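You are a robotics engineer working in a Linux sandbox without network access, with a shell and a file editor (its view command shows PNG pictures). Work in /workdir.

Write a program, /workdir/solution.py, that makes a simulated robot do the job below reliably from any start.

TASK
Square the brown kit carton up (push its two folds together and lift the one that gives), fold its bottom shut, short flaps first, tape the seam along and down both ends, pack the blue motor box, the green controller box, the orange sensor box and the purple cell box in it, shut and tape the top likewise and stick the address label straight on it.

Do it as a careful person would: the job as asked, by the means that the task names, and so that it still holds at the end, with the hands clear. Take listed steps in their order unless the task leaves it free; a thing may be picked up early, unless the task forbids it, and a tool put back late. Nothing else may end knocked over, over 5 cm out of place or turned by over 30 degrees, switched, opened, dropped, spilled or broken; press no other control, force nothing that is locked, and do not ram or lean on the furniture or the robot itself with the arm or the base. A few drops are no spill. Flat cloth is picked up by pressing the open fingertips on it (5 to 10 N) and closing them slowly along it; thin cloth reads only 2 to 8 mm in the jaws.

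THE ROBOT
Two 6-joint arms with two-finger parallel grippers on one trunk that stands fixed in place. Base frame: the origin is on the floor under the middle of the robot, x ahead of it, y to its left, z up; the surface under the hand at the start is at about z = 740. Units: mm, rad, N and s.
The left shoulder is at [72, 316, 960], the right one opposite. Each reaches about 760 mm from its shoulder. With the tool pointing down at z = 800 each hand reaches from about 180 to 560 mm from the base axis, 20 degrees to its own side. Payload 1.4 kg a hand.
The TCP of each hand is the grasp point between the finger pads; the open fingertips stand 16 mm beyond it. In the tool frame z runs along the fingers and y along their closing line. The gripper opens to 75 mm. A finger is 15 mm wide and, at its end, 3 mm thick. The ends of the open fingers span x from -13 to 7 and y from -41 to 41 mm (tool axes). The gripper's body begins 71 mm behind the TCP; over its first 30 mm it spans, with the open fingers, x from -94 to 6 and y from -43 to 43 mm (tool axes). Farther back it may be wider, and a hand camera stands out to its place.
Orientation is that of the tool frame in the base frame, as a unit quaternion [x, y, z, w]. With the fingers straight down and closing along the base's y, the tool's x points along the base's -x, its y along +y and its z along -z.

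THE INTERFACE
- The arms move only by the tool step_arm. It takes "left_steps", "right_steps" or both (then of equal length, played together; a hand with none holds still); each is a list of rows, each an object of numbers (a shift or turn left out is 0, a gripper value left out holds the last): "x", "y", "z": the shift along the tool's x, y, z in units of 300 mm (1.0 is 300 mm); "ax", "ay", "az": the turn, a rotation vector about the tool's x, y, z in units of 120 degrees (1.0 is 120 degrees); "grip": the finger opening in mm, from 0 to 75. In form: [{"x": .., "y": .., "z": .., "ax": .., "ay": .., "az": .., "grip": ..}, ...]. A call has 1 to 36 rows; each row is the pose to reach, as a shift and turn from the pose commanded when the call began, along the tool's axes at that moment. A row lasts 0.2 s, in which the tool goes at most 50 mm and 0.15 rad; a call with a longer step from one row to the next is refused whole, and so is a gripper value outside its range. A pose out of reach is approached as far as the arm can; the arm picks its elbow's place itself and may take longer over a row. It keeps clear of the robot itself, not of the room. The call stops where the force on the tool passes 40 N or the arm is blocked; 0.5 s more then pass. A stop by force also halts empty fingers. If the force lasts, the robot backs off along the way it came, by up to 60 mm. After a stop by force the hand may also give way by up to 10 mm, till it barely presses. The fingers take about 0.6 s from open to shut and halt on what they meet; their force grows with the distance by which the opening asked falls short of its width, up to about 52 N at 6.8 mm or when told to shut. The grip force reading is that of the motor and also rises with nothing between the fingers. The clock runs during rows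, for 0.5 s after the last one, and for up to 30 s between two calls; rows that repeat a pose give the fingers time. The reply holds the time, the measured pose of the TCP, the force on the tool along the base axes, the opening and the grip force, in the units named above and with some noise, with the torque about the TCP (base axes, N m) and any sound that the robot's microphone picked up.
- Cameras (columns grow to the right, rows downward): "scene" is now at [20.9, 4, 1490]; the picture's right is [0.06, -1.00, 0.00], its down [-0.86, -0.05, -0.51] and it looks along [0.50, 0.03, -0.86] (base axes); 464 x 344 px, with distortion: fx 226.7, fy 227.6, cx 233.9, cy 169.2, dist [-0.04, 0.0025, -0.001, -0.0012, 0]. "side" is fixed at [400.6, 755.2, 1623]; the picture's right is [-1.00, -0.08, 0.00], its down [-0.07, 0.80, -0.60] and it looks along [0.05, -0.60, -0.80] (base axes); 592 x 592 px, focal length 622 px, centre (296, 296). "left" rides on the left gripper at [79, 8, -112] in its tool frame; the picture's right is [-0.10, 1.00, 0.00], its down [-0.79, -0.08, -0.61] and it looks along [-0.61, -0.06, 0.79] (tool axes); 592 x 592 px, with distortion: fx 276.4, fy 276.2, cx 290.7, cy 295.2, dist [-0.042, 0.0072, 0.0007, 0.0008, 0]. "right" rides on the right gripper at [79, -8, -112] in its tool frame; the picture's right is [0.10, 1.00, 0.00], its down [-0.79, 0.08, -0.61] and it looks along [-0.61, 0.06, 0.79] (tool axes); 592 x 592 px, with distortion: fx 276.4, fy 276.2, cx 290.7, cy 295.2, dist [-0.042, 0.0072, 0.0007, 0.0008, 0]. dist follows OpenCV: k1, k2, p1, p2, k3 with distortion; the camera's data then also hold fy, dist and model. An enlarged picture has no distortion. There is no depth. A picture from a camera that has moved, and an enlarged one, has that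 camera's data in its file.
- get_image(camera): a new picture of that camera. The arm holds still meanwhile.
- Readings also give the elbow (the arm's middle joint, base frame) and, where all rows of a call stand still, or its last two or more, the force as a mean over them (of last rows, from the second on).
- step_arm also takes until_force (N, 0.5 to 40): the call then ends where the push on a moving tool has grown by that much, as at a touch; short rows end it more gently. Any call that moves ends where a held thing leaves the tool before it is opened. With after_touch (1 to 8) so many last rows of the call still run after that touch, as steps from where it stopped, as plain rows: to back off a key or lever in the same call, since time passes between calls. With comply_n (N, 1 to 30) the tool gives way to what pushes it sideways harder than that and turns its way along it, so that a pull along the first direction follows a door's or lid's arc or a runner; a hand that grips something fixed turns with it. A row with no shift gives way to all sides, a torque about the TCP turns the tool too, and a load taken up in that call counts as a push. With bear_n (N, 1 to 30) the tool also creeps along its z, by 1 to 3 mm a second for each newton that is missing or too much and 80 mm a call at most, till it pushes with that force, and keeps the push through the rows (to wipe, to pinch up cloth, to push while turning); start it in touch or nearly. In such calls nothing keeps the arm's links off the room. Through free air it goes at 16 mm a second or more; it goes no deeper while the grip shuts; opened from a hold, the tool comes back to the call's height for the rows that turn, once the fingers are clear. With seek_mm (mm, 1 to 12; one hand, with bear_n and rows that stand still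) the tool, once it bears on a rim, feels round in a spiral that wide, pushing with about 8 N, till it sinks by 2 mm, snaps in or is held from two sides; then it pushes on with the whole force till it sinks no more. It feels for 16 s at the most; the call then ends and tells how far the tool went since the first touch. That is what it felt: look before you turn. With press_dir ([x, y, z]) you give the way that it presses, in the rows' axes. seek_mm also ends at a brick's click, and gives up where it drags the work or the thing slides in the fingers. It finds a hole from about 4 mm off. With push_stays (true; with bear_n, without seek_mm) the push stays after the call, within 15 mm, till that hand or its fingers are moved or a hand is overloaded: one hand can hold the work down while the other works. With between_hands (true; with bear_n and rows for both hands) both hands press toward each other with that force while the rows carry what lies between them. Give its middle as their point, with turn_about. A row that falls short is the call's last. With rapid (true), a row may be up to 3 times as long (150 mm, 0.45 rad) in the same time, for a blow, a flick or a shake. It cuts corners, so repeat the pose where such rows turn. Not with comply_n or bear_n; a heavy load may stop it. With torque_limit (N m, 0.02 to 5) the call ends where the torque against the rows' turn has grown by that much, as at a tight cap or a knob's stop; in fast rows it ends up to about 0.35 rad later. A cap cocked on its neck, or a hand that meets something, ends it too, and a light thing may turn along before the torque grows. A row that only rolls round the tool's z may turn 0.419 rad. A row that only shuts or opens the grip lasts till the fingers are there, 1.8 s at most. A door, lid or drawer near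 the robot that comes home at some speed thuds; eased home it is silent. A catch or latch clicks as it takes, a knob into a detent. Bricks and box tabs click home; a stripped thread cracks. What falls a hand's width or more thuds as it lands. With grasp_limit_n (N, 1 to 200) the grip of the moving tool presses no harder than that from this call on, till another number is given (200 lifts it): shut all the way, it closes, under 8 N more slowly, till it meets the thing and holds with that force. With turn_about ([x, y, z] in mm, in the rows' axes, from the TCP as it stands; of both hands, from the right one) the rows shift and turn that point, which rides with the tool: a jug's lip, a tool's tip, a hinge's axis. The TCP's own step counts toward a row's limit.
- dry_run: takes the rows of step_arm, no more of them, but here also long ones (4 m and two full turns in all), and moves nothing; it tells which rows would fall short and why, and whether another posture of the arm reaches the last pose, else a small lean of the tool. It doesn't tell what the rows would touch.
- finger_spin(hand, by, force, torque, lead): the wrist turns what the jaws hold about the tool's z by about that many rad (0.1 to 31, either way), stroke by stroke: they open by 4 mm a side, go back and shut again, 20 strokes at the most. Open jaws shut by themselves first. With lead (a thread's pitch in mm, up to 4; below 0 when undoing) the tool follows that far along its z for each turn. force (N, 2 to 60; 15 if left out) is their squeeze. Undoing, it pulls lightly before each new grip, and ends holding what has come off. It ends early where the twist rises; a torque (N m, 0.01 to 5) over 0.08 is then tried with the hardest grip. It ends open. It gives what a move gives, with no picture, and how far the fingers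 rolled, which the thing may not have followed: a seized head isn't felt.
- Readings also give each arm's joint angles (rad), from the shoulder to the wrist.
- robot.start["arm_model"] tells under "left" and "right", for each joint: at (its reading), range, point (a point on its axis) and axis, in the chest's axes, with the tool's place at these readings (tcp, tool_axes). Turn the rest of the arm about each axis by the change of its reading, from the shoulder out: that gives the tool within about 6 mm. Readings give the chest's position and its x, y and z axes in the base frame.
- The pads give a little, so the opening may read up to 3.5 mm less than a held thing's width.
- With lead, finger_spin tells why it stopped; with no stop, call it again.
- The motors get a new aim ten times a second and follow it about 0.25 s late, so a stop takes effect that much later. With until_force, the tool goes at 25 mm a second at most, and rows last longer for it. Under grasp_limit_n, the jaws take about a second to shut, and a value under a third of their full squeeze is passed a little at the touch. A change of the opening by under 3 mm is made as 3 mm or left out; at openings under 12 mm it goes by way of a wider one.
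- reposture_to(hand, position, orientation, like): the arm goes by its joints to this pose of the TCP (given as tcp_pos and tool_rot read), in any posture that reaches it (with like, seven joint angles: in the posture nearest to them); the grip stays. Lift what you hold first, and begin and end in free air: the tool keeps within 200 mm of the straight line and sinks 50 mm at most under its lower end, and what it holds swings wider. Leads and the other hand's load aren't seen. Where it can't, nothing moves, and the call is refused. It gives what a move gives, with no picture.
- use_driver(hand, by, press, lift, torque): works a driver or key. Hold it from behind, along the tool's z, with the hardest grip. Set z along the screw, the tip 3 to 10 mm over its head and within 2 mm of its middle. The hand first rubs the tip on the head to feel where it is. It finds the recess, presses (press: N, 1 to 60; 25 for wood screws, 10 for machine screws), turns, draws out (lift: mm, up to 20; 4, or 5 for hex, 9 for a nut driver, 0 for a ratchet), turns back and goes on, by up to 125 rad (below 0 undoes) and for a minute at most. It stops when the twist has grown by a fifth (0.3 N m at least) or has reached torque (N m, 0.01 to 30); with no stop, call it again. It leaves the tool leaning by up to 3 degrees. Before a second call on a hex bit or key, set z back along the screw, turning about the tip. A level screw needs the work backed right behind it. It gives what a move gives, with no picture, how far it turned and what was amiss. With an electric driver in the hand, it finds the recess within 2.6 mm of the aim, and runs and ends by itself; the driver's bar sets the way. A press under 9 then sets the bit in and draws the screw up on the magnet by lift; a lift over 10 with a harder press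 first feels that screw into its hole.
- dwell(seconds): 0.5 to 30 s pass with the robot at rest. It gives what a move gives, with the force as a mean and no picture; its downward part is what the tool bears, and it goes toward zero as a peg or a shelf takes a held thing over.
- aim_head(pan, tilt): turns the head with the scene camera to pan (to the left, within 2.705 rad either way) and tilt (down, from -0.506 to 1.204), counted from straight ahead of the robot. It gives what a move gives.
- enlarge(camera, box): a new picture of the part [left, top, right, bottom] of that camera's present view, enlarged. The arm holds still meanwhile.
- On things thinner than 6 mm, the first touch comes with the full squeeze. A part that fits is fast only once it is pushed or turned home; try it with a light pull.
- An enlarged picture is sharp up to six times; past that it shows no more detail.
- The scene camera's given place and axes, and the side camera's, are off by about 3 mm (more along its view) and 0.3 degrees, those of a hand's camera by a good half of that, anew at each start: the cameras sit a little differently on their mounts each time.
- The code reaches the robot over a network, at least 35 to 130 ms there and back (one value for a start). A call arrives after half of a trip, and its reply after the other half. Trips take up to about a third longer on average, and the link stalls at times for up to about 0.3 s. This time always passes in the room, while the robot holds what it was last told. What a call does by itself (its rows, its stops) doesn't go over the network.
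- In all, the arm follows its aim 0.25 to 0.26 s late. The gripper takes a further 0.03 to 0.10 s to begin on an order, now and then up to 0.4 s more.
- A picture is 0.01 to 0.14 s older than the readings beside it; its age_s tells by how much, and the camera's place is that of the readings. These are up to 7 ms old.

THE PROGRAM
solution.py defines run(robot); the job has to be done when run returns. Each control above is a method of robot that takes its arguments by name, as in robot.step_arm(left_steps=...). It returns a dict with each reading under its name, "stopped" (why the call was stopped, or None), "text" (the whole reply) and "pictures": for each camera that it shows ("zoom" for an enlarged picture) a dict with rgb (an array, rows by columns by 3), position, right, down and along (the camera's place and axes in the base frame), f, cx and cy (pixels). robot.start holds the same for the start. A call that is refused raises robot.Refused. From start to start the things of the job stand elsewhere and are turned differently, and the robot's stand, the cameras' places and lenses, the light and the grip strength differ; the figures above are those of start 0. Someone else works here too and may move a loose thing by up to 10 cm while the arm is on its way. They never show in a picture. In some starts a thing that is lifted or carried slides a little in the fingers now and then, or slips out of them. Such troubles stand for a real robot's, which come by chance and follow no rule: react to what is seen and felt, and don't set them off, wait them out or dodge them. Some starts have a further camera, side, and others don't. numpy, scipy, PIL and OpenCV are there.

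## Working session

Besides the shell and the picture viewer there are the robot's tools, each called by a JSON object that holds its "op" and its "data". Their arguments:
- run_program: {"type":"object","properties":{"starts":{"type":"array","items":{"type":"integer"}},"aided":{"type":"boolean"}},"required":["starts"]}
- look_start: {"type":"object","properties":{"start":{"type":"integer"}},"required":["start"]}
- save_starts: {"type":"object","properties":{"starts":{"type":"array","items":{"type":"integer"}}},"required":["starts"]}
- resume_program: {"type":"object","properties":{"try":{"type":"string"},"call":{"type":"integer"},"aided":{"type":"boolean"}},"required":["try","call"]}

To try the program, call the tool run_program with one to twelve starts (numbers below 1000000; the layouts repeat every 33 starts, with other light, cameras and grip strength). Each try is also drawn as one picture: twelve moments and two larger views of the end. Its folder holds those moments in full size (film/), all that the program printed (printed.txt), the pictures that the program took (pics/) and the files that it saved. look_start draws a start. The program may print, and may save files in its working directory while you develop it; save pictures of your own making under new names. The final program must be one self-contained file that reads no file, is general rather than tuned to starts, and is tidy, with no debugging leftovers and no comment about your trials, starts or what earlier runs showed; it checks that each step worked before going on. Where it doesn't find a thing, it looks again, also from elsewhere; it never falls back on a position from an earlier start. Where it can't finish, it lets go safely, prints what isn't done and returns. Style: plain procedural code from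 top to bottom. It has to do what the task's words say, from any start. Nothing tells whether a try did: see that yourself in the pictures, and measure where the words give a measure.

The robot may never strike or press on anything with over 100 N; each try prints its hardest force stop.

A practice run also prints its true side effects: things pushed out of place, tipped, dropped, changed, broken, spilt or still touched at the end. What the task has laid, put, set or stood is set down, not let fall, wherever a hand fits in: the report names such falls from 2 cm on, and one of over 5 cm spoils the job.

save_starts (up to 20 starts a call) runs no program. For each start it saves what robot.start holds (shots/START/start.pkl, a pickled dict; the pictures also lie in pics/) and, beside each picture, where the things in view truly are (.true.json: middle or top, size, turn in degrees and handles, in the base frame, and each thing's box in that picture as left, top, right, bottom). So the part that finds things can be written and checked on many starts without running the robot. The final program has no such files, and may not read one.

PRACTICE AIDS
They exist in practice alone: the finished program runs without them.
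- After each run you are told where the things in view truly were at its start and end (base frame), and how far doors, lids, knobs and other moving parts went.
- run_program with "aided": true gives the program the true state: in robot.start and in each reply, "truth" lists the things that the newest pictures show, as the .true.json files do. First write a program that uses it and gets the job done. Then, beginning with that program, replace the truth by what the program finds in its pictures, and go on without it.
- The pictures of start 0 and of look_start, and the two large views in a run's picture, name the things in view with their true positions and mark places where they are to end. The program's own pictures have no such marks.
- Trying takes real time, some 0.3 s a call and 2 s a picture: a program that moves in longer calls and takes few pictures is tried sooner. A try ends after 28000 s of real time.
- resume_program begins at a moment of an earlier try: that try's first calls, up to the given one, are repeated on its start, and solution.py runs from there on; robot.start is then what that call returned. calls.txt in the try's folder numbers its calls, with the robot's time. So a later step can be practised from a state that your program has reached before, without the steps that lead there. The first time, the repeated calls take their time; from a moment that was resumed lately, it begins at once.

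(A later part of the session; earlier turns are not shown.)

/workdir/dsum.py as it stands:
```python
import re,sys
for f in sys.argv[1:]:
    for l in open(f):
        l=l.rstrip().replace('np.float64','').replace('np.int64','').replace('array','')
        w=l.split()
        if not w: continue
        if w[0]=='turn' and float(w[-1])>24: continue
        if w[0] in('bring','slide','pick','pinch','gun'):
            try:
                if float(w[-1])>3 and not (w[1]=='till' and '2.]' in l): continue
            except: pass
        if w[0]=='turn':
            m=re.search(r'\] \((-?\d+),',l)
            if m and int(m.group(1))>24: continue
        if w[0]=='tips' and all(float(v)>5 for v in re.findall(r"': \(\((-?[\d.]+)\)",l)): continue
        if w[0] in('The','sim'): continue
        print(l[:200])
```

```bash
cd /workdir; for s in 198 199 207 209; do echo "=== $s"; grep -n "I have to stop" runs/091_start$s/out.txt | cut -c1-200; done; grep -n "mark long1" -A200 runs/091_start198/out.txt | cut -c1-220 | tail -75
```

```text
=== 198
339:I have to stop: the flaps don't stay shut. Not done: fold and tape its top; put the tape gun back; stick the label on.
=== 199
114:I have to stop: the carton is out of the hands' reach. Not done: square the carton up; stand it bottom up; fold and tape its bottom; stand it upright; pack the four boxes; fold and tape its top; p
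=== 207
268:I have to stop: the carton doesn't stay square. Not done: square the carton up; stand it bottom up; fold and tape its bottom; stand it upright; pack the four boxes; fold and tape its top; put the 
=== 209
165:I have to stop: I can't find the carton. Not done: fold and tape its bottom; stand it upright; pack the four boxes; fold and tape its top; put the tape gun back; stick the label on.
276-[426] [93.5 12.  30.   0.8 -7. ] at [132.6  44.  -41.6] lean 24 roll 8 trim [-2.3 -2.5  0. ] F [ 4.1  4.7 -7. ] L [ -4.4 -44.    3.9] apart 109 ['heard: snap']
277-[427] [93.5 12.  30.   0.8 -7. ] at [133.1  44.  -41.7] lean 24 roll 8 trim [-2.5 -2.5  0. ] F [ 3.   1.1 -3.2] L [ -4.4 -43.9   3.9] apart 109 []
278-[428] [139.5 -22.   47.    0.   -0.5] at [130.4  -4.3 -11.4] lean 48 roll -1 trim [-2.5 -2.5  0. ] F [ 0.9  0.  -2.1] L [ -2.6 -42.6   2.8] apart 88 []
279-[429] [139.5 -22.   47.    0.   -0.5] at [132.8  -2.4 -16.2] lean 48 roll -0 trim [-1.4 -1.6 -0.2] F [ 0.2  0.4 -3.3] L [ -2.6 -42.6   2.8] apart 90 []
280-[430] [125.5 -22.   47.   -6.    0. ] at [124.   -0.4 -20.3] lean 48 roll 0 trim [ 0.  -0.7 -0.1] F [ 9.6 -2.6 -3.6] L [  7.9 -36.4   3.6] apart 95 []
281-[431] [125.5 -49.   47.   -6.   -0.8] at [124.2   3.2 -49.8] lean 48 roll 1 trim [ 0.  -0.7 -0.1] F [ 7.6  0.6 -5.7] L [  8.3 -36.3   3.2] apart 102 []
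282-[432] down carton ([454.0, 67.0, 792.0], -23.0, 90) bbf=90.0 btf=89.1 bw=92.6 fbf=90.0 ftf=90.4 lbf=89.7 ltf=93.4 lw=87.5
283-[433] [125.5 -49.   41.   -5.    0. ] at [125.2   2.5 -52.4] lean 42 roll 1 trim [ 0.  -0.9 -0.1] F [ 6.4 -1.5 -6.9] L [  8.9 -36.1   2.7] apart 108 []
284-[434] [125.5 -49.   37.   -5.    0. ] at [126.1   2.4 -51.5] lean 38 roll 1 trim [ 0.  -0.9 -0.1] F [ 6.3  0.9 -6.5] L [  9.  -36.    2.7] apart 105 []
285-[435] [125.5 -49.   33.   -5.    0. ] at [127.8   0.5 -50.4] lean 34 roll 1 trim [ 0.  -0.9 -0.1] F [ 7.3  1.7 -6.3] L [  9.  -36.    2.7] apart 100 []
286-[436] [125.5 -49.   28.   -5.    0. ] at [130.1  -3.1 -48.8] lean 29 roll 0 trim [ 0.  -0.9 -0.1] F [ 8.   1.3 -2.1] L [  8.9 -36.1   2.7] apart 91 []
287-[437] [165.5  45.   28.    0.    0. ] at [165.8   2.2  37.3] lean 29 roll 1 trim [0. 0. 0.] F [-1.3  4.  -8.1] L [  8.2 -35.9   3.5] apart 93 []
288-[438] off carton ([454.0, 67.0, 792.0], -23.0, 90) bbf=90.0 btf=89.1 bw=92.6 fbf=90.0 ftf=90.4 lbf=89.7 ltf=93.4 lw=87.4
289-[444] laid r tip [ 341.2 -508.1  782.5] off [ 1.3  0.3 21. ] roff [ 0.1 -0.3 -0. ] F [-0.4  0.9  4.1] w 21.7 m 0.48 
290-[448] SEEN upright [427.6  -6.4 -22.6  87.4] share 0.97 
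291-[450] stayed [-0.3 -0.2 -0.4  0.1] 102/102
292-[452] 6 7.8 {'l': ([-14.0, -2.0], 0.5), 'r': ([-8.0, -11.0], 0.5)} carton ([454.0, 67.0, 792.0], -23.0, 90) bbf=90.0 btf=89.1 bw=92.6 fbf=90.0 ftf=90.4 lbf=89.7 ltf=93.4 lw=87.4 rtf=92.2
293-[453] 18 7.8 {'l': ([-29.0, -8.0], 0.5), 'r': ([-16.0, -25.0], 0.5)} carton ([454.0, 67.0, 792.0], -23.0, 90) bbf=90.0 btf=89.1 bw=92.6 fbf=90.0 ftf=90.4 lbf=89.7 ltf=93.4 lw=87.4 rtf=92.2
294-[454] 30 3.0 {'l': ([-12.0, -2.0], 0.2), 'r': ([-4.0, -3.0], -0.2)} carton ([454.0, 67.0, 792.0], -23.0, 90) bbf=90.0 btf=89.1 bw=92.6 fbf=90.0 ftf=90.4 lbf=89.7 ltf=93.4 lw=87.4 rtf=92.2
295-[455] 43 3.0 {'l': ([-8.0, -5.0], 0.5), 'r': ([-4.0, -1.0], 0.5)} carton ([454.0, 67.0, 792.0], -23.0, 90) bbf=90.0 btf=89.1 bw=92.6 fbf=90.0 ftf=90.4 lbf=89.7 ltf=93.4 lw=87.4 rtf=92.2
296-[456] 58 3.0 {'l': ([-8.0, 2.0], -0.0), 'r': ([-4.0, 7.0], 0.4)} carton ([454.0, 67.0, 792.0], -23.0, 90) bbf=90.0 btf=89.1 bw=92.6 fbf=90.0 ftf=90.4 lbf=89.7 ltf=93.4 lw=87.4 rtf=92.2
297-[457] 74 3.0 {'l': ([-9.0, 3.0], -0.1), 'r': ([-5.0, 8.0], 0.5)} carton ([454.0, 67.0, 792.0], -23.0, 90) bbf=90.0 btf=89.1 bw=92.6 fbf=90.0 ftf=90.4 lbf=89.7 ltf=93.4 lw=87.4 rtf=92.2
298-[458] 90 3.0 {'l': ([7.0, 1.0], 0.0), 'r': ([10.0, -5.0], 0.9)} carton ([455.0, 67.0, 792.0], -23.0, 90) bbf=90.0 btf=89.1 bw=92.6 fbf=90.0 ftf=90.4 lbf=89.7 ltf=93.4 lw=87.4 rtf=92.2
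299-[460] both l tip [401.2   0.2 857.3] off [ 63.2 -24.7  75.5] roff [-10.  -17.9  -0.7] F [-0.4  5.1 13.7] w 0.0 m 0.67 
300-[460] both r tip [456.9 -42.8 856.4] off [30.  22.6 47.5] roff [ 6.7 -8.8  1.4] F [-1.1 -1.   8. ] w 69.7 m 1.00 
301-tip -28.049751463471424 -0.9923152933193126 6.109122755868839
302-[464] SEEN upright [427.9  -7.2 -22.7  87.1] share 0.83 
303-[466] stayed [-0.2 -0.2 -0.2 -0.1] 99/120
304-[468] 6 7.8 {'l': ([-13.0, -4.0], 0.5), 'r': ([-8.0, -11.0], 0.5)} carton ([454.0, 67.0, 792.0], -23.0, 90) bbf=90.0 btf=89.2 bw=92.6 fbf=90.0 ftf=90.4 lbf=89.7 ltf=93.4 lw=87.4 rtf=92.2
305-[469] 18 7.8 {'l': ([-30.0, -9.0], 0.5), 'r': ([-15.0, -26.0], 0.5)} carton ([454.0, 67.0, 792.0], -23.0, 90) bbf=90.0 btf=89.2 bw=92.6 fbf=90.0 ftf=90.4 lbf=89.7 ltf=93.4 lw=87.4 rtf=92.2
306-[470] 30 3.2 {'l': ([-13.0, 0.0], 0.2), 'r': ([-2.0, 1.0], -0.5)} carton ([454.0, 67.0, 792.0], -23.0, 90) bbf=90.0 btf=89.2 bw=92.6 fbf=90.0 ftf=90.4 lbf=89.7 ltf=93.4 lw=87.4 rtf=92.2
307-[471] 43 3.0 {'l': ([-10.0, -2.0], 0.5), 'r': ([-2.0, -1.0], 0.5)} carton ([454.0, 67.0, 792.0], -23.0, 90) bbf=90.0 btf=89.2 bw=92.6 fbf=90.0 ftf=90.4 lbf=89.7 ltf=93.4 lw=87.4 rtf=92.2
308-[472] 58 3.0 {'l': ([-7.0, -1.0], 0.2), 'r': ([-4.0, 7.0], 0.4)} carton ([454.0, 67.0, 792.0], -23.0, 90) bbf=90.0 btf=89.2 bw=92.6 fbf=90.0 ftf=90.4 lbf=89.7 ltf=93.4 lw=87.4 rtf=92.2
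309-[473] 74 3.0 {'l': ([-8.0, 4.0], -0.0), 'r': ([-6.0, 6.0], 0.6)} carton ([454.0, 67.0, 792.0], -23.0, 90) bbf=90.0 btf=89.2 bw=92.6 fbf=90.0 ftf=90.4 lbf=89.7 ltf=93.4 lw=87.4 rtf=92.2
310-[474] 90 3.0 {'l': ([7.0, 0.0], 0.2), 'r': ([9.0, -4.0], 0.7)} carton ([454.0, 67.0, 792.0], -23.0, 90) bbf=90.0 btf=89.2 bw=92.6 fbf=90.0 ftf=90.4 lbf=89.7 ltf=93.4 lw=87.4 rtf=92.2
311-[476] both l tip [401.5   0.1 857.6] off [ 64.1 -25.   77.3] roff [ -9.8 -17.9  -0.3] F [ 2.   3.7 14.4] w 0.0 m 0.67 
312-[476] both r tip [456.9 -41.7 856.4] off [30.2 24.7 48.1] roff [ 6.7 -9.   1.5] F [-1.2  0.1  8.7] w 69.7 m 1.00 
313-tip -28.40413920639064 -0.45638137828277825 6.522237746896053
314-[480] SEEN upright [428.1  -7.3 -22.7  86.9] share 0.82 
315-[482] stayed [-0.3 -0.2 -0.1 -0.1] 96/119
316-[484] 6 7.8 {'l': ([-14.0, -3.0], 0.5), 'r': ([-9.0, -12.0], 0.5)} carton ([454.0, 67.0, 792.0], -23.0, 90) bbf=90.0 btf=89.3 bw=92.6 fbf=90.0 ftf=90.4 lbf=89.7 ltf=93.4 lw=87.4 rtf=92.2
317-[485] 18 7.8 {'l': ([-31.0, -10.0], 0.5), 'r': ([-15.0, -23.0], 0.5)} carton ([454.0, 67.0, 792.0], -23.0, 90) bbf=90.0 btf=89.3 bw=92.6 fbf=90.0 ftf=90.4 lbf=89.7 ltf=93.4 lw=87.4 rtf=92.2
318-[486] 30 3.0 {'l': ([-14.0, 1.0], 0.1), 'r': ([-3.0, -2.0], -0.1)} carton ([454.0, 67.0, 792.0], -23.0, 90) bbf=90.0 btf=89.3 bw=92.6 fbf=90.0 ftf=90.4 lbf=89.7 ltf=93.4 lw=87.4 rtf=92.2
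319-[487] 43 3.0 {'l': ([-10.0, -3.0], 0.5), 'r': ([-2.0, -2.0], 0.5)} carton ([454.0, 67.0, 792.0], -23.0, 90) bbf=90.0 btf=89.3 bw=92.6 fbf=90.0 ftf=90.4 lbf=89.7 ltf=93.4 lw=87.4 rtf=92.2
320-[488] 58 3.0 {'l': ([-8.0, 1.0], 0.1), 'r': ([-4.0, 7.0], 0.4)} carton ([454.0, 67.0, 792.0], -23.0, 90) bbf=90.0 btf=89.3 bw=92.6 fbf=90.0 ftf=90.4 lbf=89.7 ltf=93.4 lw=87.4 rtf=92.2
321-[489] 74 3.0 {'l': ([-9.0, 2.0], -0.0), 'r': ([-6.0, 6.0], 0.5)} carton ([454.0, 67.0, 792.0], -23.0, 90) bbf=90.0 btf=89.3 bw=92.6 fbf=90.0 ftf=90.4 lbf=89.7 ltf=93.4 lw=87.4 rtf=92.2
322-[490] 90 3.0 {'l': ([7.0, -1.0], -0.1), 'r': ([9.0, -5.0], 0.4)} carton ([454.0, 67.0, 792.0], -23.0, 90) bbf=90.0 btf=89.4 bw=92.6 fbf=90.0 ftf=90.4 lbf=89.7 ltf=93.4 lw=87.4 rtf=92.2
323-[492] both l tip [400.2   0.2 857.3] off [ 61.2 -23.5  75. ] roff [-10.  -17.2  -0.7] F [ 0.8  5.1 14.2] w 0.0 m 0.67 
324-[492] both r tip [457.2 -43.5 855.9] off [29.5 22.4 46.6] roff [ 6.3 -8.5  1.2] F [-1.3 -1.   7.9] w 69.7 m 0.99 
325-tip -29.846443455764504 -0.8254936027191198 6.135856813872692
326-[496] SEEN upright [427.8  -7.6 -22.5  86.8] share 0.83 
327-[498] stayed [-0.4 -0.1 -0.1 -0. ] 97/117
328-[500] 6 7.8 {'l': ([-14.0, -3.0], 0.5), 'r': ([-8.0, -11.0], 0.5)} carton ([454.0, 66.0, 792.0], -22.0, 90) bbf=90.0 btf=89.9 bw=92.6 fbf=90.0 ftf=90.4 lbf=89.7 ltf=93.4 lw=87.4 rtf=92.2
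329-[501] 18 7.8 {'l': ([-31.0, -10.0], 0.5), 'r': ([-16.0, -24.0], 0.5)} carton ([454.0, 66.0, 792.0], -22.0, 90) bbf=90.0 btf=89.9 bw=92.6 fbf=90.0 ftf=90.4 lbf=89.7 ltf=93.4 lw=87.4 rtf=92.2
330-[502] 30 3.0 {'l': ([-12.0, -1.0], 0.1), 'r': ([-3.0, -2.0], -0.2)} carton ([454.0, 66.0, 792.0], -22.0, 90) bbf=90.0 btf=89.9 bw=92.6 fbf=90.0 ftf=90.4 lbf=89.7 ltf=93.4 lw=87.4 rtf=92.2
331-[503] 43 3.0 {'l': ([-11.0, -4.0], 0.5), 'r': ([-2.0, -0.0], 0.5)} carton ([454.0, 66.0, 792.0], -22.0, 90) bbf=90.0 btf=89.9 bw=92.6 fbf=90.0 ftf=90.4 lbf=89.7 ltf=93.4 lw=87.4 rtf=92.2
332-[504] 58 3.0 {'l': ([-8.0, -0.0], 0.1), 'r': ([-3.0, 5.0], 0.4)} carton ([454.0, 66.0, 792.0], -22.0, 90) bbf=90.0 btf=89.9 bw=92.6 fbf=90.0 ftf=90.4 lbf=89.7 ltf=93.4 lw=87.4 rtf=92.2
333-[505] 74 3.0 {'l': ([-8.0, 4.0], -0.1), 'r': ([-6.0, 7.0], 0.6)} carton ([454.0, 66.0, 792.0], -22.0, 90) bbf=90.0 btf=89.9 bw=92.6 fbf=90.0 ftf=90.4 lbf=89.7 ltf=93.4 lw=87.4 rtf=92.2
334-[506] 90 3.0 {'l': ([7.0, -0.0], 0.0), 'r': ([9.0, -5.0], 0.8)} carton ([454.0, 67.0, 792.0], -23.0, 90) bbf=90.0 btf=89.9 bw=92.6 fbf=90.0 ftf=90.4 lbf=89.7 ltf=93.4 lw=87.4 rtf=92.2
335-[508] both l tip [399.2   0.2 856.9] off [ 60.2 -22.9  74.2] roff [ -9.7 -16.8  -0.6] F [ 1.2  4.7 14. ] w 0.0 m 0.67 
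336-[508] both r tip [460.  -44.3 855.6] off [32.2 21.7 45.9] roff [ 6.2 -8.4  1.1] F [-0.5 -0.1  6.2] w 69.7 m 0.99 
337-tip -30.689973577910248 -0.784445041062626 5.785066897646175
338-[512] SEEN upright [427.9  -7.6 -22.5  86.8] share 0.81 
339-I have to stop: the flaps don't stay shut. Not done: fold and tape its top; put the tape gun back; stick the label on.
340-Traceback (most recent call last):
341-  File "solution.py", line 2171, in work
342-    step(); mark(f'step{k}')
343-    ~~~~^^
344-  File "solution.py", line 2163, in <lambda>
345-    ("fold and tape its top", lambda: shut(TOP)),
346-                                      ~~~~^^^^^
347-  File "solution.py", line 1895, in shut
348-    raise Trouble("the flaps don't stay shut")
349-<run_path>.Trouble: the flaps don't stay shut
350-
```

```bash
cd /workdir; sed -n '/mark step0/,$p' runs/091_start199/out.txt | cut -c1-200 | head -90; python3 dsum.py v/d1.txt | head -80
```

```text
== mark step0 call 55 t 65.4
slide till [475.4   3.  -89.8   1.2] [ 425.   -65.  -100.     1.2] 16.774914514086294
tips lying [475.4   3.  -89.8   1.2] [ 425.   -65.  -100.     1.2] {'left': (np.float64(25.0), (0, 0, -40)), 'right': (np.float64(25.0), (0, 0, -40))}
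[57] stayed [ 0.1 -0.3 -0.1  0. ] 110/110
[58] slid l tip [422.8  89.8 751.2] off [13.2 11.6 18.2] roff [ 1.4 -2.2  0.9] F [3.3 1.  4.8] w 0.0 m 0.61 
[58] slid r tip [392.  -92.  755.7] off [33.7 27.9 20.8] roff [ 6.4 -6.5 -0.5] F [3.7 3.2 6.4] w 0.0 m 0.93 
[60] slid carton ([442.0, 20.0, 742.0], -98.0, 0) bw=178.0 lw=2.0 rw=2.0
[65] SEEN lying [432.4 -52.8 -97.9   1.2] share 1.00 
[67] stayed [ 0.1 -0.1  0.  -0. ] 163/163
[68] table l tip [460.8 139.3 742.6] off [1.8 0.9 7.6] roff [ 0.2 -0.6  0. ] F [-1.8  1.1  3.8] w 0.0 m 0.53 
[68] table r tip [ 404.4 -249.8  744.2] off [ 4.8  2.6 15.6] roff [ 1.6 -0.7 -0.6] F [-4.1 -1.   7.6] w 0.0 m 0.97 
[72] touch l tip [462.  138.4 743.7] off [ 23.3 -41.4  73.2] roff [-12.7  -1.3   3. ] F [ 0.5  0.  20.2] w 0.0 m 0.56 
[72] touch r tip [ 407.8 -226.8  753.9] off [ 0.2 -7.9 -3.6] roff [-1.4  0.  -0.3] F [ 1.  -3.5 -3.3] w 0.0 m 0.87 
start 0.0 hinge 100.79826959587412 753.9482166801802 stop -119.07053070942521 742.7406994660561
[73] arc[(4.5, 32)] -87.3 r tip [ 395.6 -125.6  821.9] off [-0.4 -1.6 -3.3] roff [-0.4  0.5 -0. ] F [ 1.4 -0.6 -2. ] w 0.0 m 0.47 
[77] SEEN lying [433.4 -44.9 -98.1   1.3] share 1.00 
[79] stayed [-0.   0.   0.1 -0.1] 162/162
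[80] table l tip [462.1 147.2 742.6] off [1.5 1.1 7.6] roff [ 0.1 -0.6 -0.3] F [-0.7  1.   3.1] w 0.0 m 0.51 
[80] table r tip [ 403.1 -241.9  744.5] off [ 3.6  2.7 15.9] roff [ 1.5 -0.6 -0.4] F [-1.  -0.9  7.4] w 0.0 m 0.97 
[84] touch l tip [463.9 147.9 743.8] off [ 22.5 -38.8  73.1] roff [-12.7  -1.1   3.3] F [-3.1 -0.4 20.5] w 0.0 m 0.55 
[84] touch r tip [ 407.2 -218.9  753.2] off [-1.1 -7.8 -3.9] roff [-1.4  0.5 -0.4] F [ 2.6 -3.8 -1.1] w 0.0 m 0.87 
start 0.0 hinge 100.91291048812754 753.1963946433013 stop -119.09159795796548 742.8414557242903
[85] arc[(4.5, 32)] -88.6 r tip [ 396.1 -118.4  822.1] off [-1.4 -1.4 -3.2] roff [-0.4  0.4 -0.1] F [ 0.4  0.8 -0.2] w 0.0 m 0.47 
[89] SEEN lying [434.2 -37.6 -98.3   1.2] share 1.00 
[91] stayed [ 0.2  0.   0.  -0. ] 162/162
[92] table l tip [464.8 153.2 742.8] off [ 2.6 -0.1  7.8] roff [ 0.3 -0.6 -0.2] F [1.5 1.4 3.8] w 0.0 m 0.50 
[92] table r tip [ 404.8 -233.4  744.5] off [ 5.4  3.9 16. ] roff [ 1.5 -0.7 -0.4] F [ 1.  -2.6  7.1] w 0.0 m 0.97 
[96] touch l tip [465.7 153.3 743.9] off [ 21.  -38.9  73.3] roff [-12.6  -1.    3.4] F [-2.6 -2.2 20.1] w 0.0 m 0.53 
[96] touch r tip [ 407.5 -210.8  756.2] off [-1.2 -7.  -3. ] roff [-1.2  0.3 -0.4] F [ 1.5 -1.3 -1.3] w 0.0 m 0.87 
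start 0.0 hinge 100.18886526018312 756.1783121442365 stop -118.14089235131473 742.9656236463542
[97] arc[(4.5, 32)] -86.5 r tip [ 396.7 -112.   823.9] off [-3.2 -2.1 -4. ] roff [-0.3  0.4 -0.1] F [-2.6  0.8  0.9] w 0.0 m 0.48 
[101] SEEN lying [435.2 -31.9 -98.8   1.1] share 1.00 
[103] stayed [ 0.1  0.2  0.  -0. ] 163/163
[104] table l tip [466.1 159.1 742.3] off [1.2 0.4 7.3] roff [ 0.  -0.4  0.2] F [0.2 0.  4.6] w 0.0 m 0.47 
[104] table r tip [ 401.5 -228.5  744.2] off [ 3.2  3.  15.8] roff [ 1.5 -0.8 -0.5] F [-0.1 -2.   7.9] w 0.0 m 0.97 
[108] touch l tip [466.9 157.3 744.1] off [ 19.4 -39.9  73.9] roff [-12.3  -0.7   3.6] F [ 2.3 -0.5 19.3] w 0.0 m 0.51 
[108] touch r tip [ 407.4 -208.1  748.6] off [ -1.1 -10.1  -2.3] roff [-1.6  0.1 -0.4] F [-0.2 -3.2  0.1] w 0.0 m 0.87 
start 0.0 hinge 103.3562089769975 748.6340704161756 stop -118.07285653945036 742.8175707672466
[109] arc[(4.5, 32)] -4.1 r tip [ 406.4 -190.   768.4] off [  5.5 -83.2 -54.8] roff [-21.7   0.6  -5.7] F [ -2.6 -26.2  -0.4] w 0.0 m 0.47 
[110] arc[(25, 11)] -4.4 r tip [ 407.8 -184.   807.3] off [ -2.1 -24.6 -13.9] roff [-5.2  0.9 -1.5] F [-5.1 -7.   1. ] w 0.0 m 0.79 
[111] arc[(45, 7)] -6.0 r tip [ 410.4 -174.8  840.5] off [ -3.8 -30.  -14.3] roff [-6.4  1.  -1.5] F [-2.3 -8.4  0.8] w 0.0 m 0.86 
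[116] SEEN lying [438.1 -12.2 -99.1   3.1] share 1.00 
slide till [438.1 -12.2 -99.1   3.1] [ 425.   -64.9 -100.     3.1] 16.775195561615163
tips lying [438.1 -12.2 -99.1   3.1] [ 425.   -64.9 -100.     3.1] {'left': (np.float64(25.0), (0, 0, -40)), 'right': (np.float64(25.0), (0, 0, -40))}
[118] stayed [-0.  -0.  -0.1 -0.1] 127/128
[119] slid l tip [423.7  88.3 750.7] off [10.8 10.6 17.5] roff [ 0.9 -1.9  0.7] F [-2.1  3.3  6.7] w 0.0 m 0.61 
[119] slid r tip [388.5 -91.8 755.5] off [20.4 29.  20.8] roff [ 6.1 -3.8 -0.3] F [3.1 4.6 6.2] w 0.0 m 0.95 
[120] slid carton ([437.0, 14.0, 742.0], -103.0, 0) bw=178.0 lw=2.0 rw=2.0
[125] SEEN lying [ 422.3  -57.8 -102.3    1.2] share 0.91 
[127] stayed [ 0.1 -0.2  0.1 -0.1] 148/162
[128] table l tip [464.2 131.  742.3] off [0.8 0.2 7.3] roff [-0.1 -0.1 -0. ] F [-7.3  0.7  3.7] w 0.0 m 0.42 
[128] table r tip [ 379.  -251.4  744. ] off [ 4.5  3.4 14.1] roff [ 1.7 -0.7 -0.7] F [-1.3 -1.5  8.3] w 0.0 m 0.93 
[132] touch l tip [466.1 131.4 744. ] off [ 19.  -39.9  76. ] roff [-12.6  -0.2   3.5] F [ 4.6 -0.9 19. ] w 0.0 m 0.46 
[132] touch r tip [ 383.6 -229.4  755.1] off [-1.8 -6.8 -3.5] roff [-1.2  0.5 -0.3] F [ 0.9 -4.3  1.5] w 0.0 m 0.87 
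start 0.0 hinge 100.89521598077536 755.1002093759861 stop -118.84041529405458 742.6303623492632
[133] arc[(4.5, 32)] -4.4 r tip [ 383.9 -208.7  775. ] off [ -0.5 -72.7 -52.4] roff [-19.8   1.7  -5.1] F [ -5.4 -25.5   2.5] w 0.0 m 0.48 
[134] arc[(25, 11)] -6.6 r tip [ 384.  -199.9  815.6] off [ -5.2 -16.2 -11.6] roff [-3.9  1.3 -0.8] F [-0.8 -5.4 -0.8] w 0.0 m 0.79 
[135] arc[(45, 7)] -11.3 r tip [ 389.4 -186.6  850.4] off [ -5.2 -18.2 -10.7] roff [-4.3  1.5 -1. ] F [-5.2 -5.9  1.4] w 0.0 m 0.86 
[140] SEEN lying [ 428.5  -34.2 -102.3    6.2] share 0.88 
slide till [ 428.5  -34.2 -102.3    6.2] [ 425.   -64.6 -100.     6.2] 16.776240544800885
tips lying [ 428.5  -34.2 -102.3    6.2] [ 425.   -64.6 -100.     6.2] {'left': (np.float64(25.0), (0, 0, -40)), 'right': (np.float64(25.0), (0, 0, -40))}
[142] stayed [-0.3 -0.  -0.1  0.1] 107/128
[143] slid l tip [422.1  87.6 751. ] off [11.3  7.9 18.3] roff [ 0.5 -1.8  0.3] F [0.4 1.4 5.5] w 0.0 m 0.61 
[143] slid r tip [387.6 -92.2 755.3] off [14.9 26.9 20.2] roff [ 6.1 -2.6 -0.3] F [0.  2.3 5.6] w 0.0 m 0.97 
[144] slid carton ([437.0, 12.0, 742.0], -102.0, 0) bw=178.0 lw=2.0 rw=2.0
[149] SEEN lying [ 422.2  -59.5 -102.2    1.1] share 0.92 
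[151] stayed [-0.  -0.2  0.  -0. ] 149/163
[152] table l tip [465.5 128.5 742.4] off [ 2.6 -0.7  7.4] roff [ 0.1 -0.5 -0.2] F [-1.7  1.3  3.4] w 0.0 m 0.43 
[152] table r tip [ 378.4 -253.8  744.3] off [ 3.5  2.8 14.5] roff [ 1.6 -0.8 -0.3] F [-0.4 -3.4  7.2] w 0.0 m 0.94 
[156] touch l tip [467.  129.  743.9] off [ 19.5 -39.7  76.4] roff [-12.6  -0.6   3.5] F [-2.   0.  20.1] w 0.0 m 0.45 
[156] touch r tip [ 382.9 -232.1  756.4] off [-2.7 -7.7 -3.6] roff [-1.4  0.6 -0.3] F [-0.2 -2.5 -0.1] w 0.0 m 0.87 
start 0.0 hinge 101.96426454625559 756.3687179061113 stop -117.87656162753558 742.660327589991
[157] arc[(4.5, 32)] -7.0 r tip [ 385.6 -208.   782.9] off [  1.4 -69.2 -45.3] roff [-18.4   1.5  -4.8] F [ -8.  -24.9   6.1] w 0.0 m 0.48 
[158] arc[(25, 11)] -9.2 r tip [ 385.6 -199.1  818.3] off [ -3.2 -12.5 -10.1] roff [-2.6  0.5 -0.4] F [-1.7 -2.7 -0.8] w 0.0 m 0.79 
[159] arc[(45, 7)] -11.1 r tip [ 389.9 -188.   853.3] off [ -4.1 -16.7  -9. ] roff [-3.2  1.3 -0.8] F [-2.1 -4.8  0.8] w 0.0 m 0.86 
[164] SEEN lying [ 429.   -36.  -102.3    4.4] share 0.92 
slide till [ 429.   -36.  -102.3    4.4] [ 425.   -64.8 -100.     4.4] 16.775540363477663
tips lying [ 429.   -36.  -102.3    4.4] [ 425.   -64.8 -100.     4.4] {'left': (np.float64(25.0), (0, 0, -40)), 'right': (np.float64(25.0), (0, 0, -40))}
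[166] stayed [-0.2  0.2 -0.1  0.1] 115/132
[167] slid l tip [422.8  87.9 751. ] off [12.5  7.8 18.4] roff [ 0.3 -2.1  0.4] F [0.9 1.8 6.9] w 0.0 m 0.61 
[167] slid r tip [388.8 -91.  755.9] off [16.4 28.  20.8] roff [ 6.2 -2.7  0. ] F [1.6 3.2 5.3] w 0.0 m 0.97 
[168] slid carton ([436.0, 14.0, 742.0], -102.0, 0) bw=178.0 lw=2.0 rw=2.0
[173] SEEN lying [ 422.6  -57.7 -101.7    1.7] share 0.91 
[175] stayed [ 0.1 -0.   0.1 -0. ] 148/163
[176] table l tip [463.1 133.3 742.1] off [1.3 2.  7.1] roff [ 0.  -0.3  0.2] F [-2.2  0.6  4.9] w 0.0 m 0.44 
[176] table r tip [ 380.5 -251.1  744. ] off [ 3.7  4.  14.2] roff [ 1.5 -0.5 -0.6] F [-3.1 -2.1  9.6] w 0.0 m 0.95 
[179] touch l tip [464.1 132.2 743.7] off [ 19.  -40.6  75.1] roff [-12.5  -0.2   3.6] F [-1.3  0.7 19.6] w 0.0 m 0.48 
[179] touch r tip [ 384.8 -228.8  750.6] off [-2.5 -6.  -2.8] roff [-1.   0.4 -0.2] F [ 0.1 -0.9 -0.2] w 0.0 m 0.87 
start 0.0 hinge 100.17054532147999 750.5891301243901 stop -119.69265317720122 742.6750015028703
[180] arc[(4.5, 32)] -4.1 r tip [ 384.  -207.2  773.5] off [ -1.  -72.9 -50.6] roff [-20.1   1.1  -4.4] F [ -3.4 -26.3   2.7] w 0.0 m 0.47 
== layout 0
   slide till [442.4  36.6 -75.    2. ] [445. -25. -90.   2.] 20.1
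== layout 1
   slide till [450. -15. -90.   2.] [ 425.  -65. -100.    2.] 19.9
   beyond reach right [ 385.  -111.9  831. ] [ 13.3  39.  158.6 -88.5  36.4 -75.7]
   beyond reach right [ 382.4 -105.4  835.2] [ 13.9  38.9 158.3 -89.   35.1 -75.8]
   beyond reach right [379.8 -98.8 839.3] [ 14.6  38.8 158.  -89.6  33.8 -75.8]
== layout 2
   slide till [484.6 -38.3 -98.    2. ] [445. -85. -84.   2.] 16.1
== layout 3
   beyond reach left [322.8 191.4 846.1] [ -6.1  23.5 175.1 -75.1  22.9 -85. ]
   beyond reach left [325.  182.7 846.1] [ -3.1  26.3 175.2 -81.7  25.5 -81. ]
   beyond reach left [321.8 175.6 850.4] [ -2.4  26.2 175.  -82.   23.5 -81.1]
== layout 4
   slide till [512.5  -2.7 -85.    2. ] [445. -35. -90.   2.] 14.2
   beyond reach right [398.5 -67.5 837.6] [ 19.2  42.  151.1 -88.4  36.5 -78.4]
== layout 5
== layout 6
   slide till [447.6   7.  -88.    2. ] [ 405.  -35. -100.    2.] 18.1
== layout 7
   slide till [462.9 -42.4 -97.    2. ] [445. -65. -90.   2.] 25.0
== layout 8
   gun to [ 427.7 -359.3   72. ] 2.5
   beyond reach left [360.5 193.8 847.4] [ -2.5  31.6 171.3 -88.9  31.4 -83.7]
   beyond reach left [354.8 183.7 851. ] [ -1.6  31.5 171.2 -89.1  28.7 -83.8]
   beyond reach left [349.1 173.5 854.6] [ -0.6  31.5 171.1 -89.4  26.2 -83.7]
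== layout 9
   slide till [ 461.4 -101.   -92.     2. ] [ 485. -115.  -90.    2.] 7.1
== layout 10
   slide till [ 318.1  -12.1 -103.     2. ] [445. -65. -90.   2.] 25.0
== layout 11
   gun to [ 472.7 -343.3   72. ] -27.3
   slide till [ 453.7  -15.6 -101.     2. ] [445. -25. -90.   2.] 22.1
   beyond reach right [406.6 -69.7 832.9] [ 20.1  42.3 150.7 -88.2  41.  -77.5]
   beyond reach right [398.5 -57.2 838.3] [ 21.3  42.2 150.3 -88.7  38.4 -77.5]
   beyond reach right [398.5 -70.1 837.4] [ 18.7  41.9 151.3 -88.3  36.  -78.6]
   beyond reach right [392.4 -69.  840. ] [ 18.2  41.7 151.5 -88.2  33.  -79.3]
   beyond reach right [386.3 -67.9 842.5] [ 17.6  41.4 151.7 -88.1  30.  -79.9]
   gun to [ 711.6 -317.     2. ] -2.1
== layout 12
== layout 13
== layout 14
   slide till [441.7 -62.5 -70.    2. ] [445. -65. -90.   2.] 25.0
== layout 15
   slide till [459.9 -47.4 -64.    2. ] [445. -65. -90.   2.] 16.9
== layout 16
   slide till [470.2  25.4 -96.    2. ] [445. -35. -90.   2.] 23.1
   beyond reach right [398.5 -67.5 837.6] [ 19.2  42.  151.1 -88.4  36.5 -78.4]
== layout 17
   slide till [371.2   7.2 -86.    2. ] [445. -25. -90.   2.] 16.4
== layout 18
   slide till [ 513.9 -116.   -69.     2. ] [ 465. -115.  -84.    2.] 16.9
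   beyond reach left [412.8 107.5 827.6] [ 14.4  42.1 153.5 -88.4  40.3 -79.1]
   beyond reach left [413.7  98.6 827.6] [ 16.2  42.3 152.7 -88.6  42.  -78.2]
   beyond reach left [414.7  89.6 827.6] [ 18.   42.5 151.9 -88.6  43.7 -77.4]
   beyond reach left [410.6  81.7 831.7] [ 18.7  42.4 151.7 -89.1  42.2 -77.5]
   beyond reach left [406.6  73.8 835.9] [ 19.4  42.3 151.4 -89.6  40.7 -77.5]
   beyond reach left [402.5  66.  840.1] [ 20.2  42.2 151.1 -90.   39.2 -77.5]
   pick purple 0 -24 -7 0.3
== layout 19
   slide till [529. -41. -90.   2.] [485. -85. -90.   2.] 14.5
== layout 20
   slide till [343.5 -83.5 -66.    2. ] [445. -65. -90.   2.] 19.8
== layout 21
   beyond reach left [338.8 113.1 839.9] [  9.7  38.  163.9 -88.8  22.2 -81.8]
== layout 22
   slide till [492.9  83.1 -87.    2. ] [445. -55. -90.   2.] 19.9
== layout 23
== layout 24
   slide till [533.9  59.1 -87.    2. ] [445. -35. -90.   2.] 24.1
   beyond reach right [398.5 -67.5 837.6] [ 19.2  42.  151.1 -88.4  36.5 -78.4]
== layout 25
   beyond reach left [379.1 178.3 827.4] [  0.5  39.2 164.6 -89.8  31.3 -83.8]
   beyond reach left [372.7 167.6 831.1] [  1.4  39.2 164.5 -90.   28.7 -83.8]
   beyond reach left [366.3 156.9 834.7] [  2.4  39.1 164.3 -90.3  26.1 -83.8]
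== layout 26
   turn lying [408. 129. -77.  90.] None -1000
== layout 27
   gun to [ 331.7 -201.3   72. ] -22.5
   slide till [310.5  14.3 -95.    2. ] [445.  15. -90.   2.] 17.3
```

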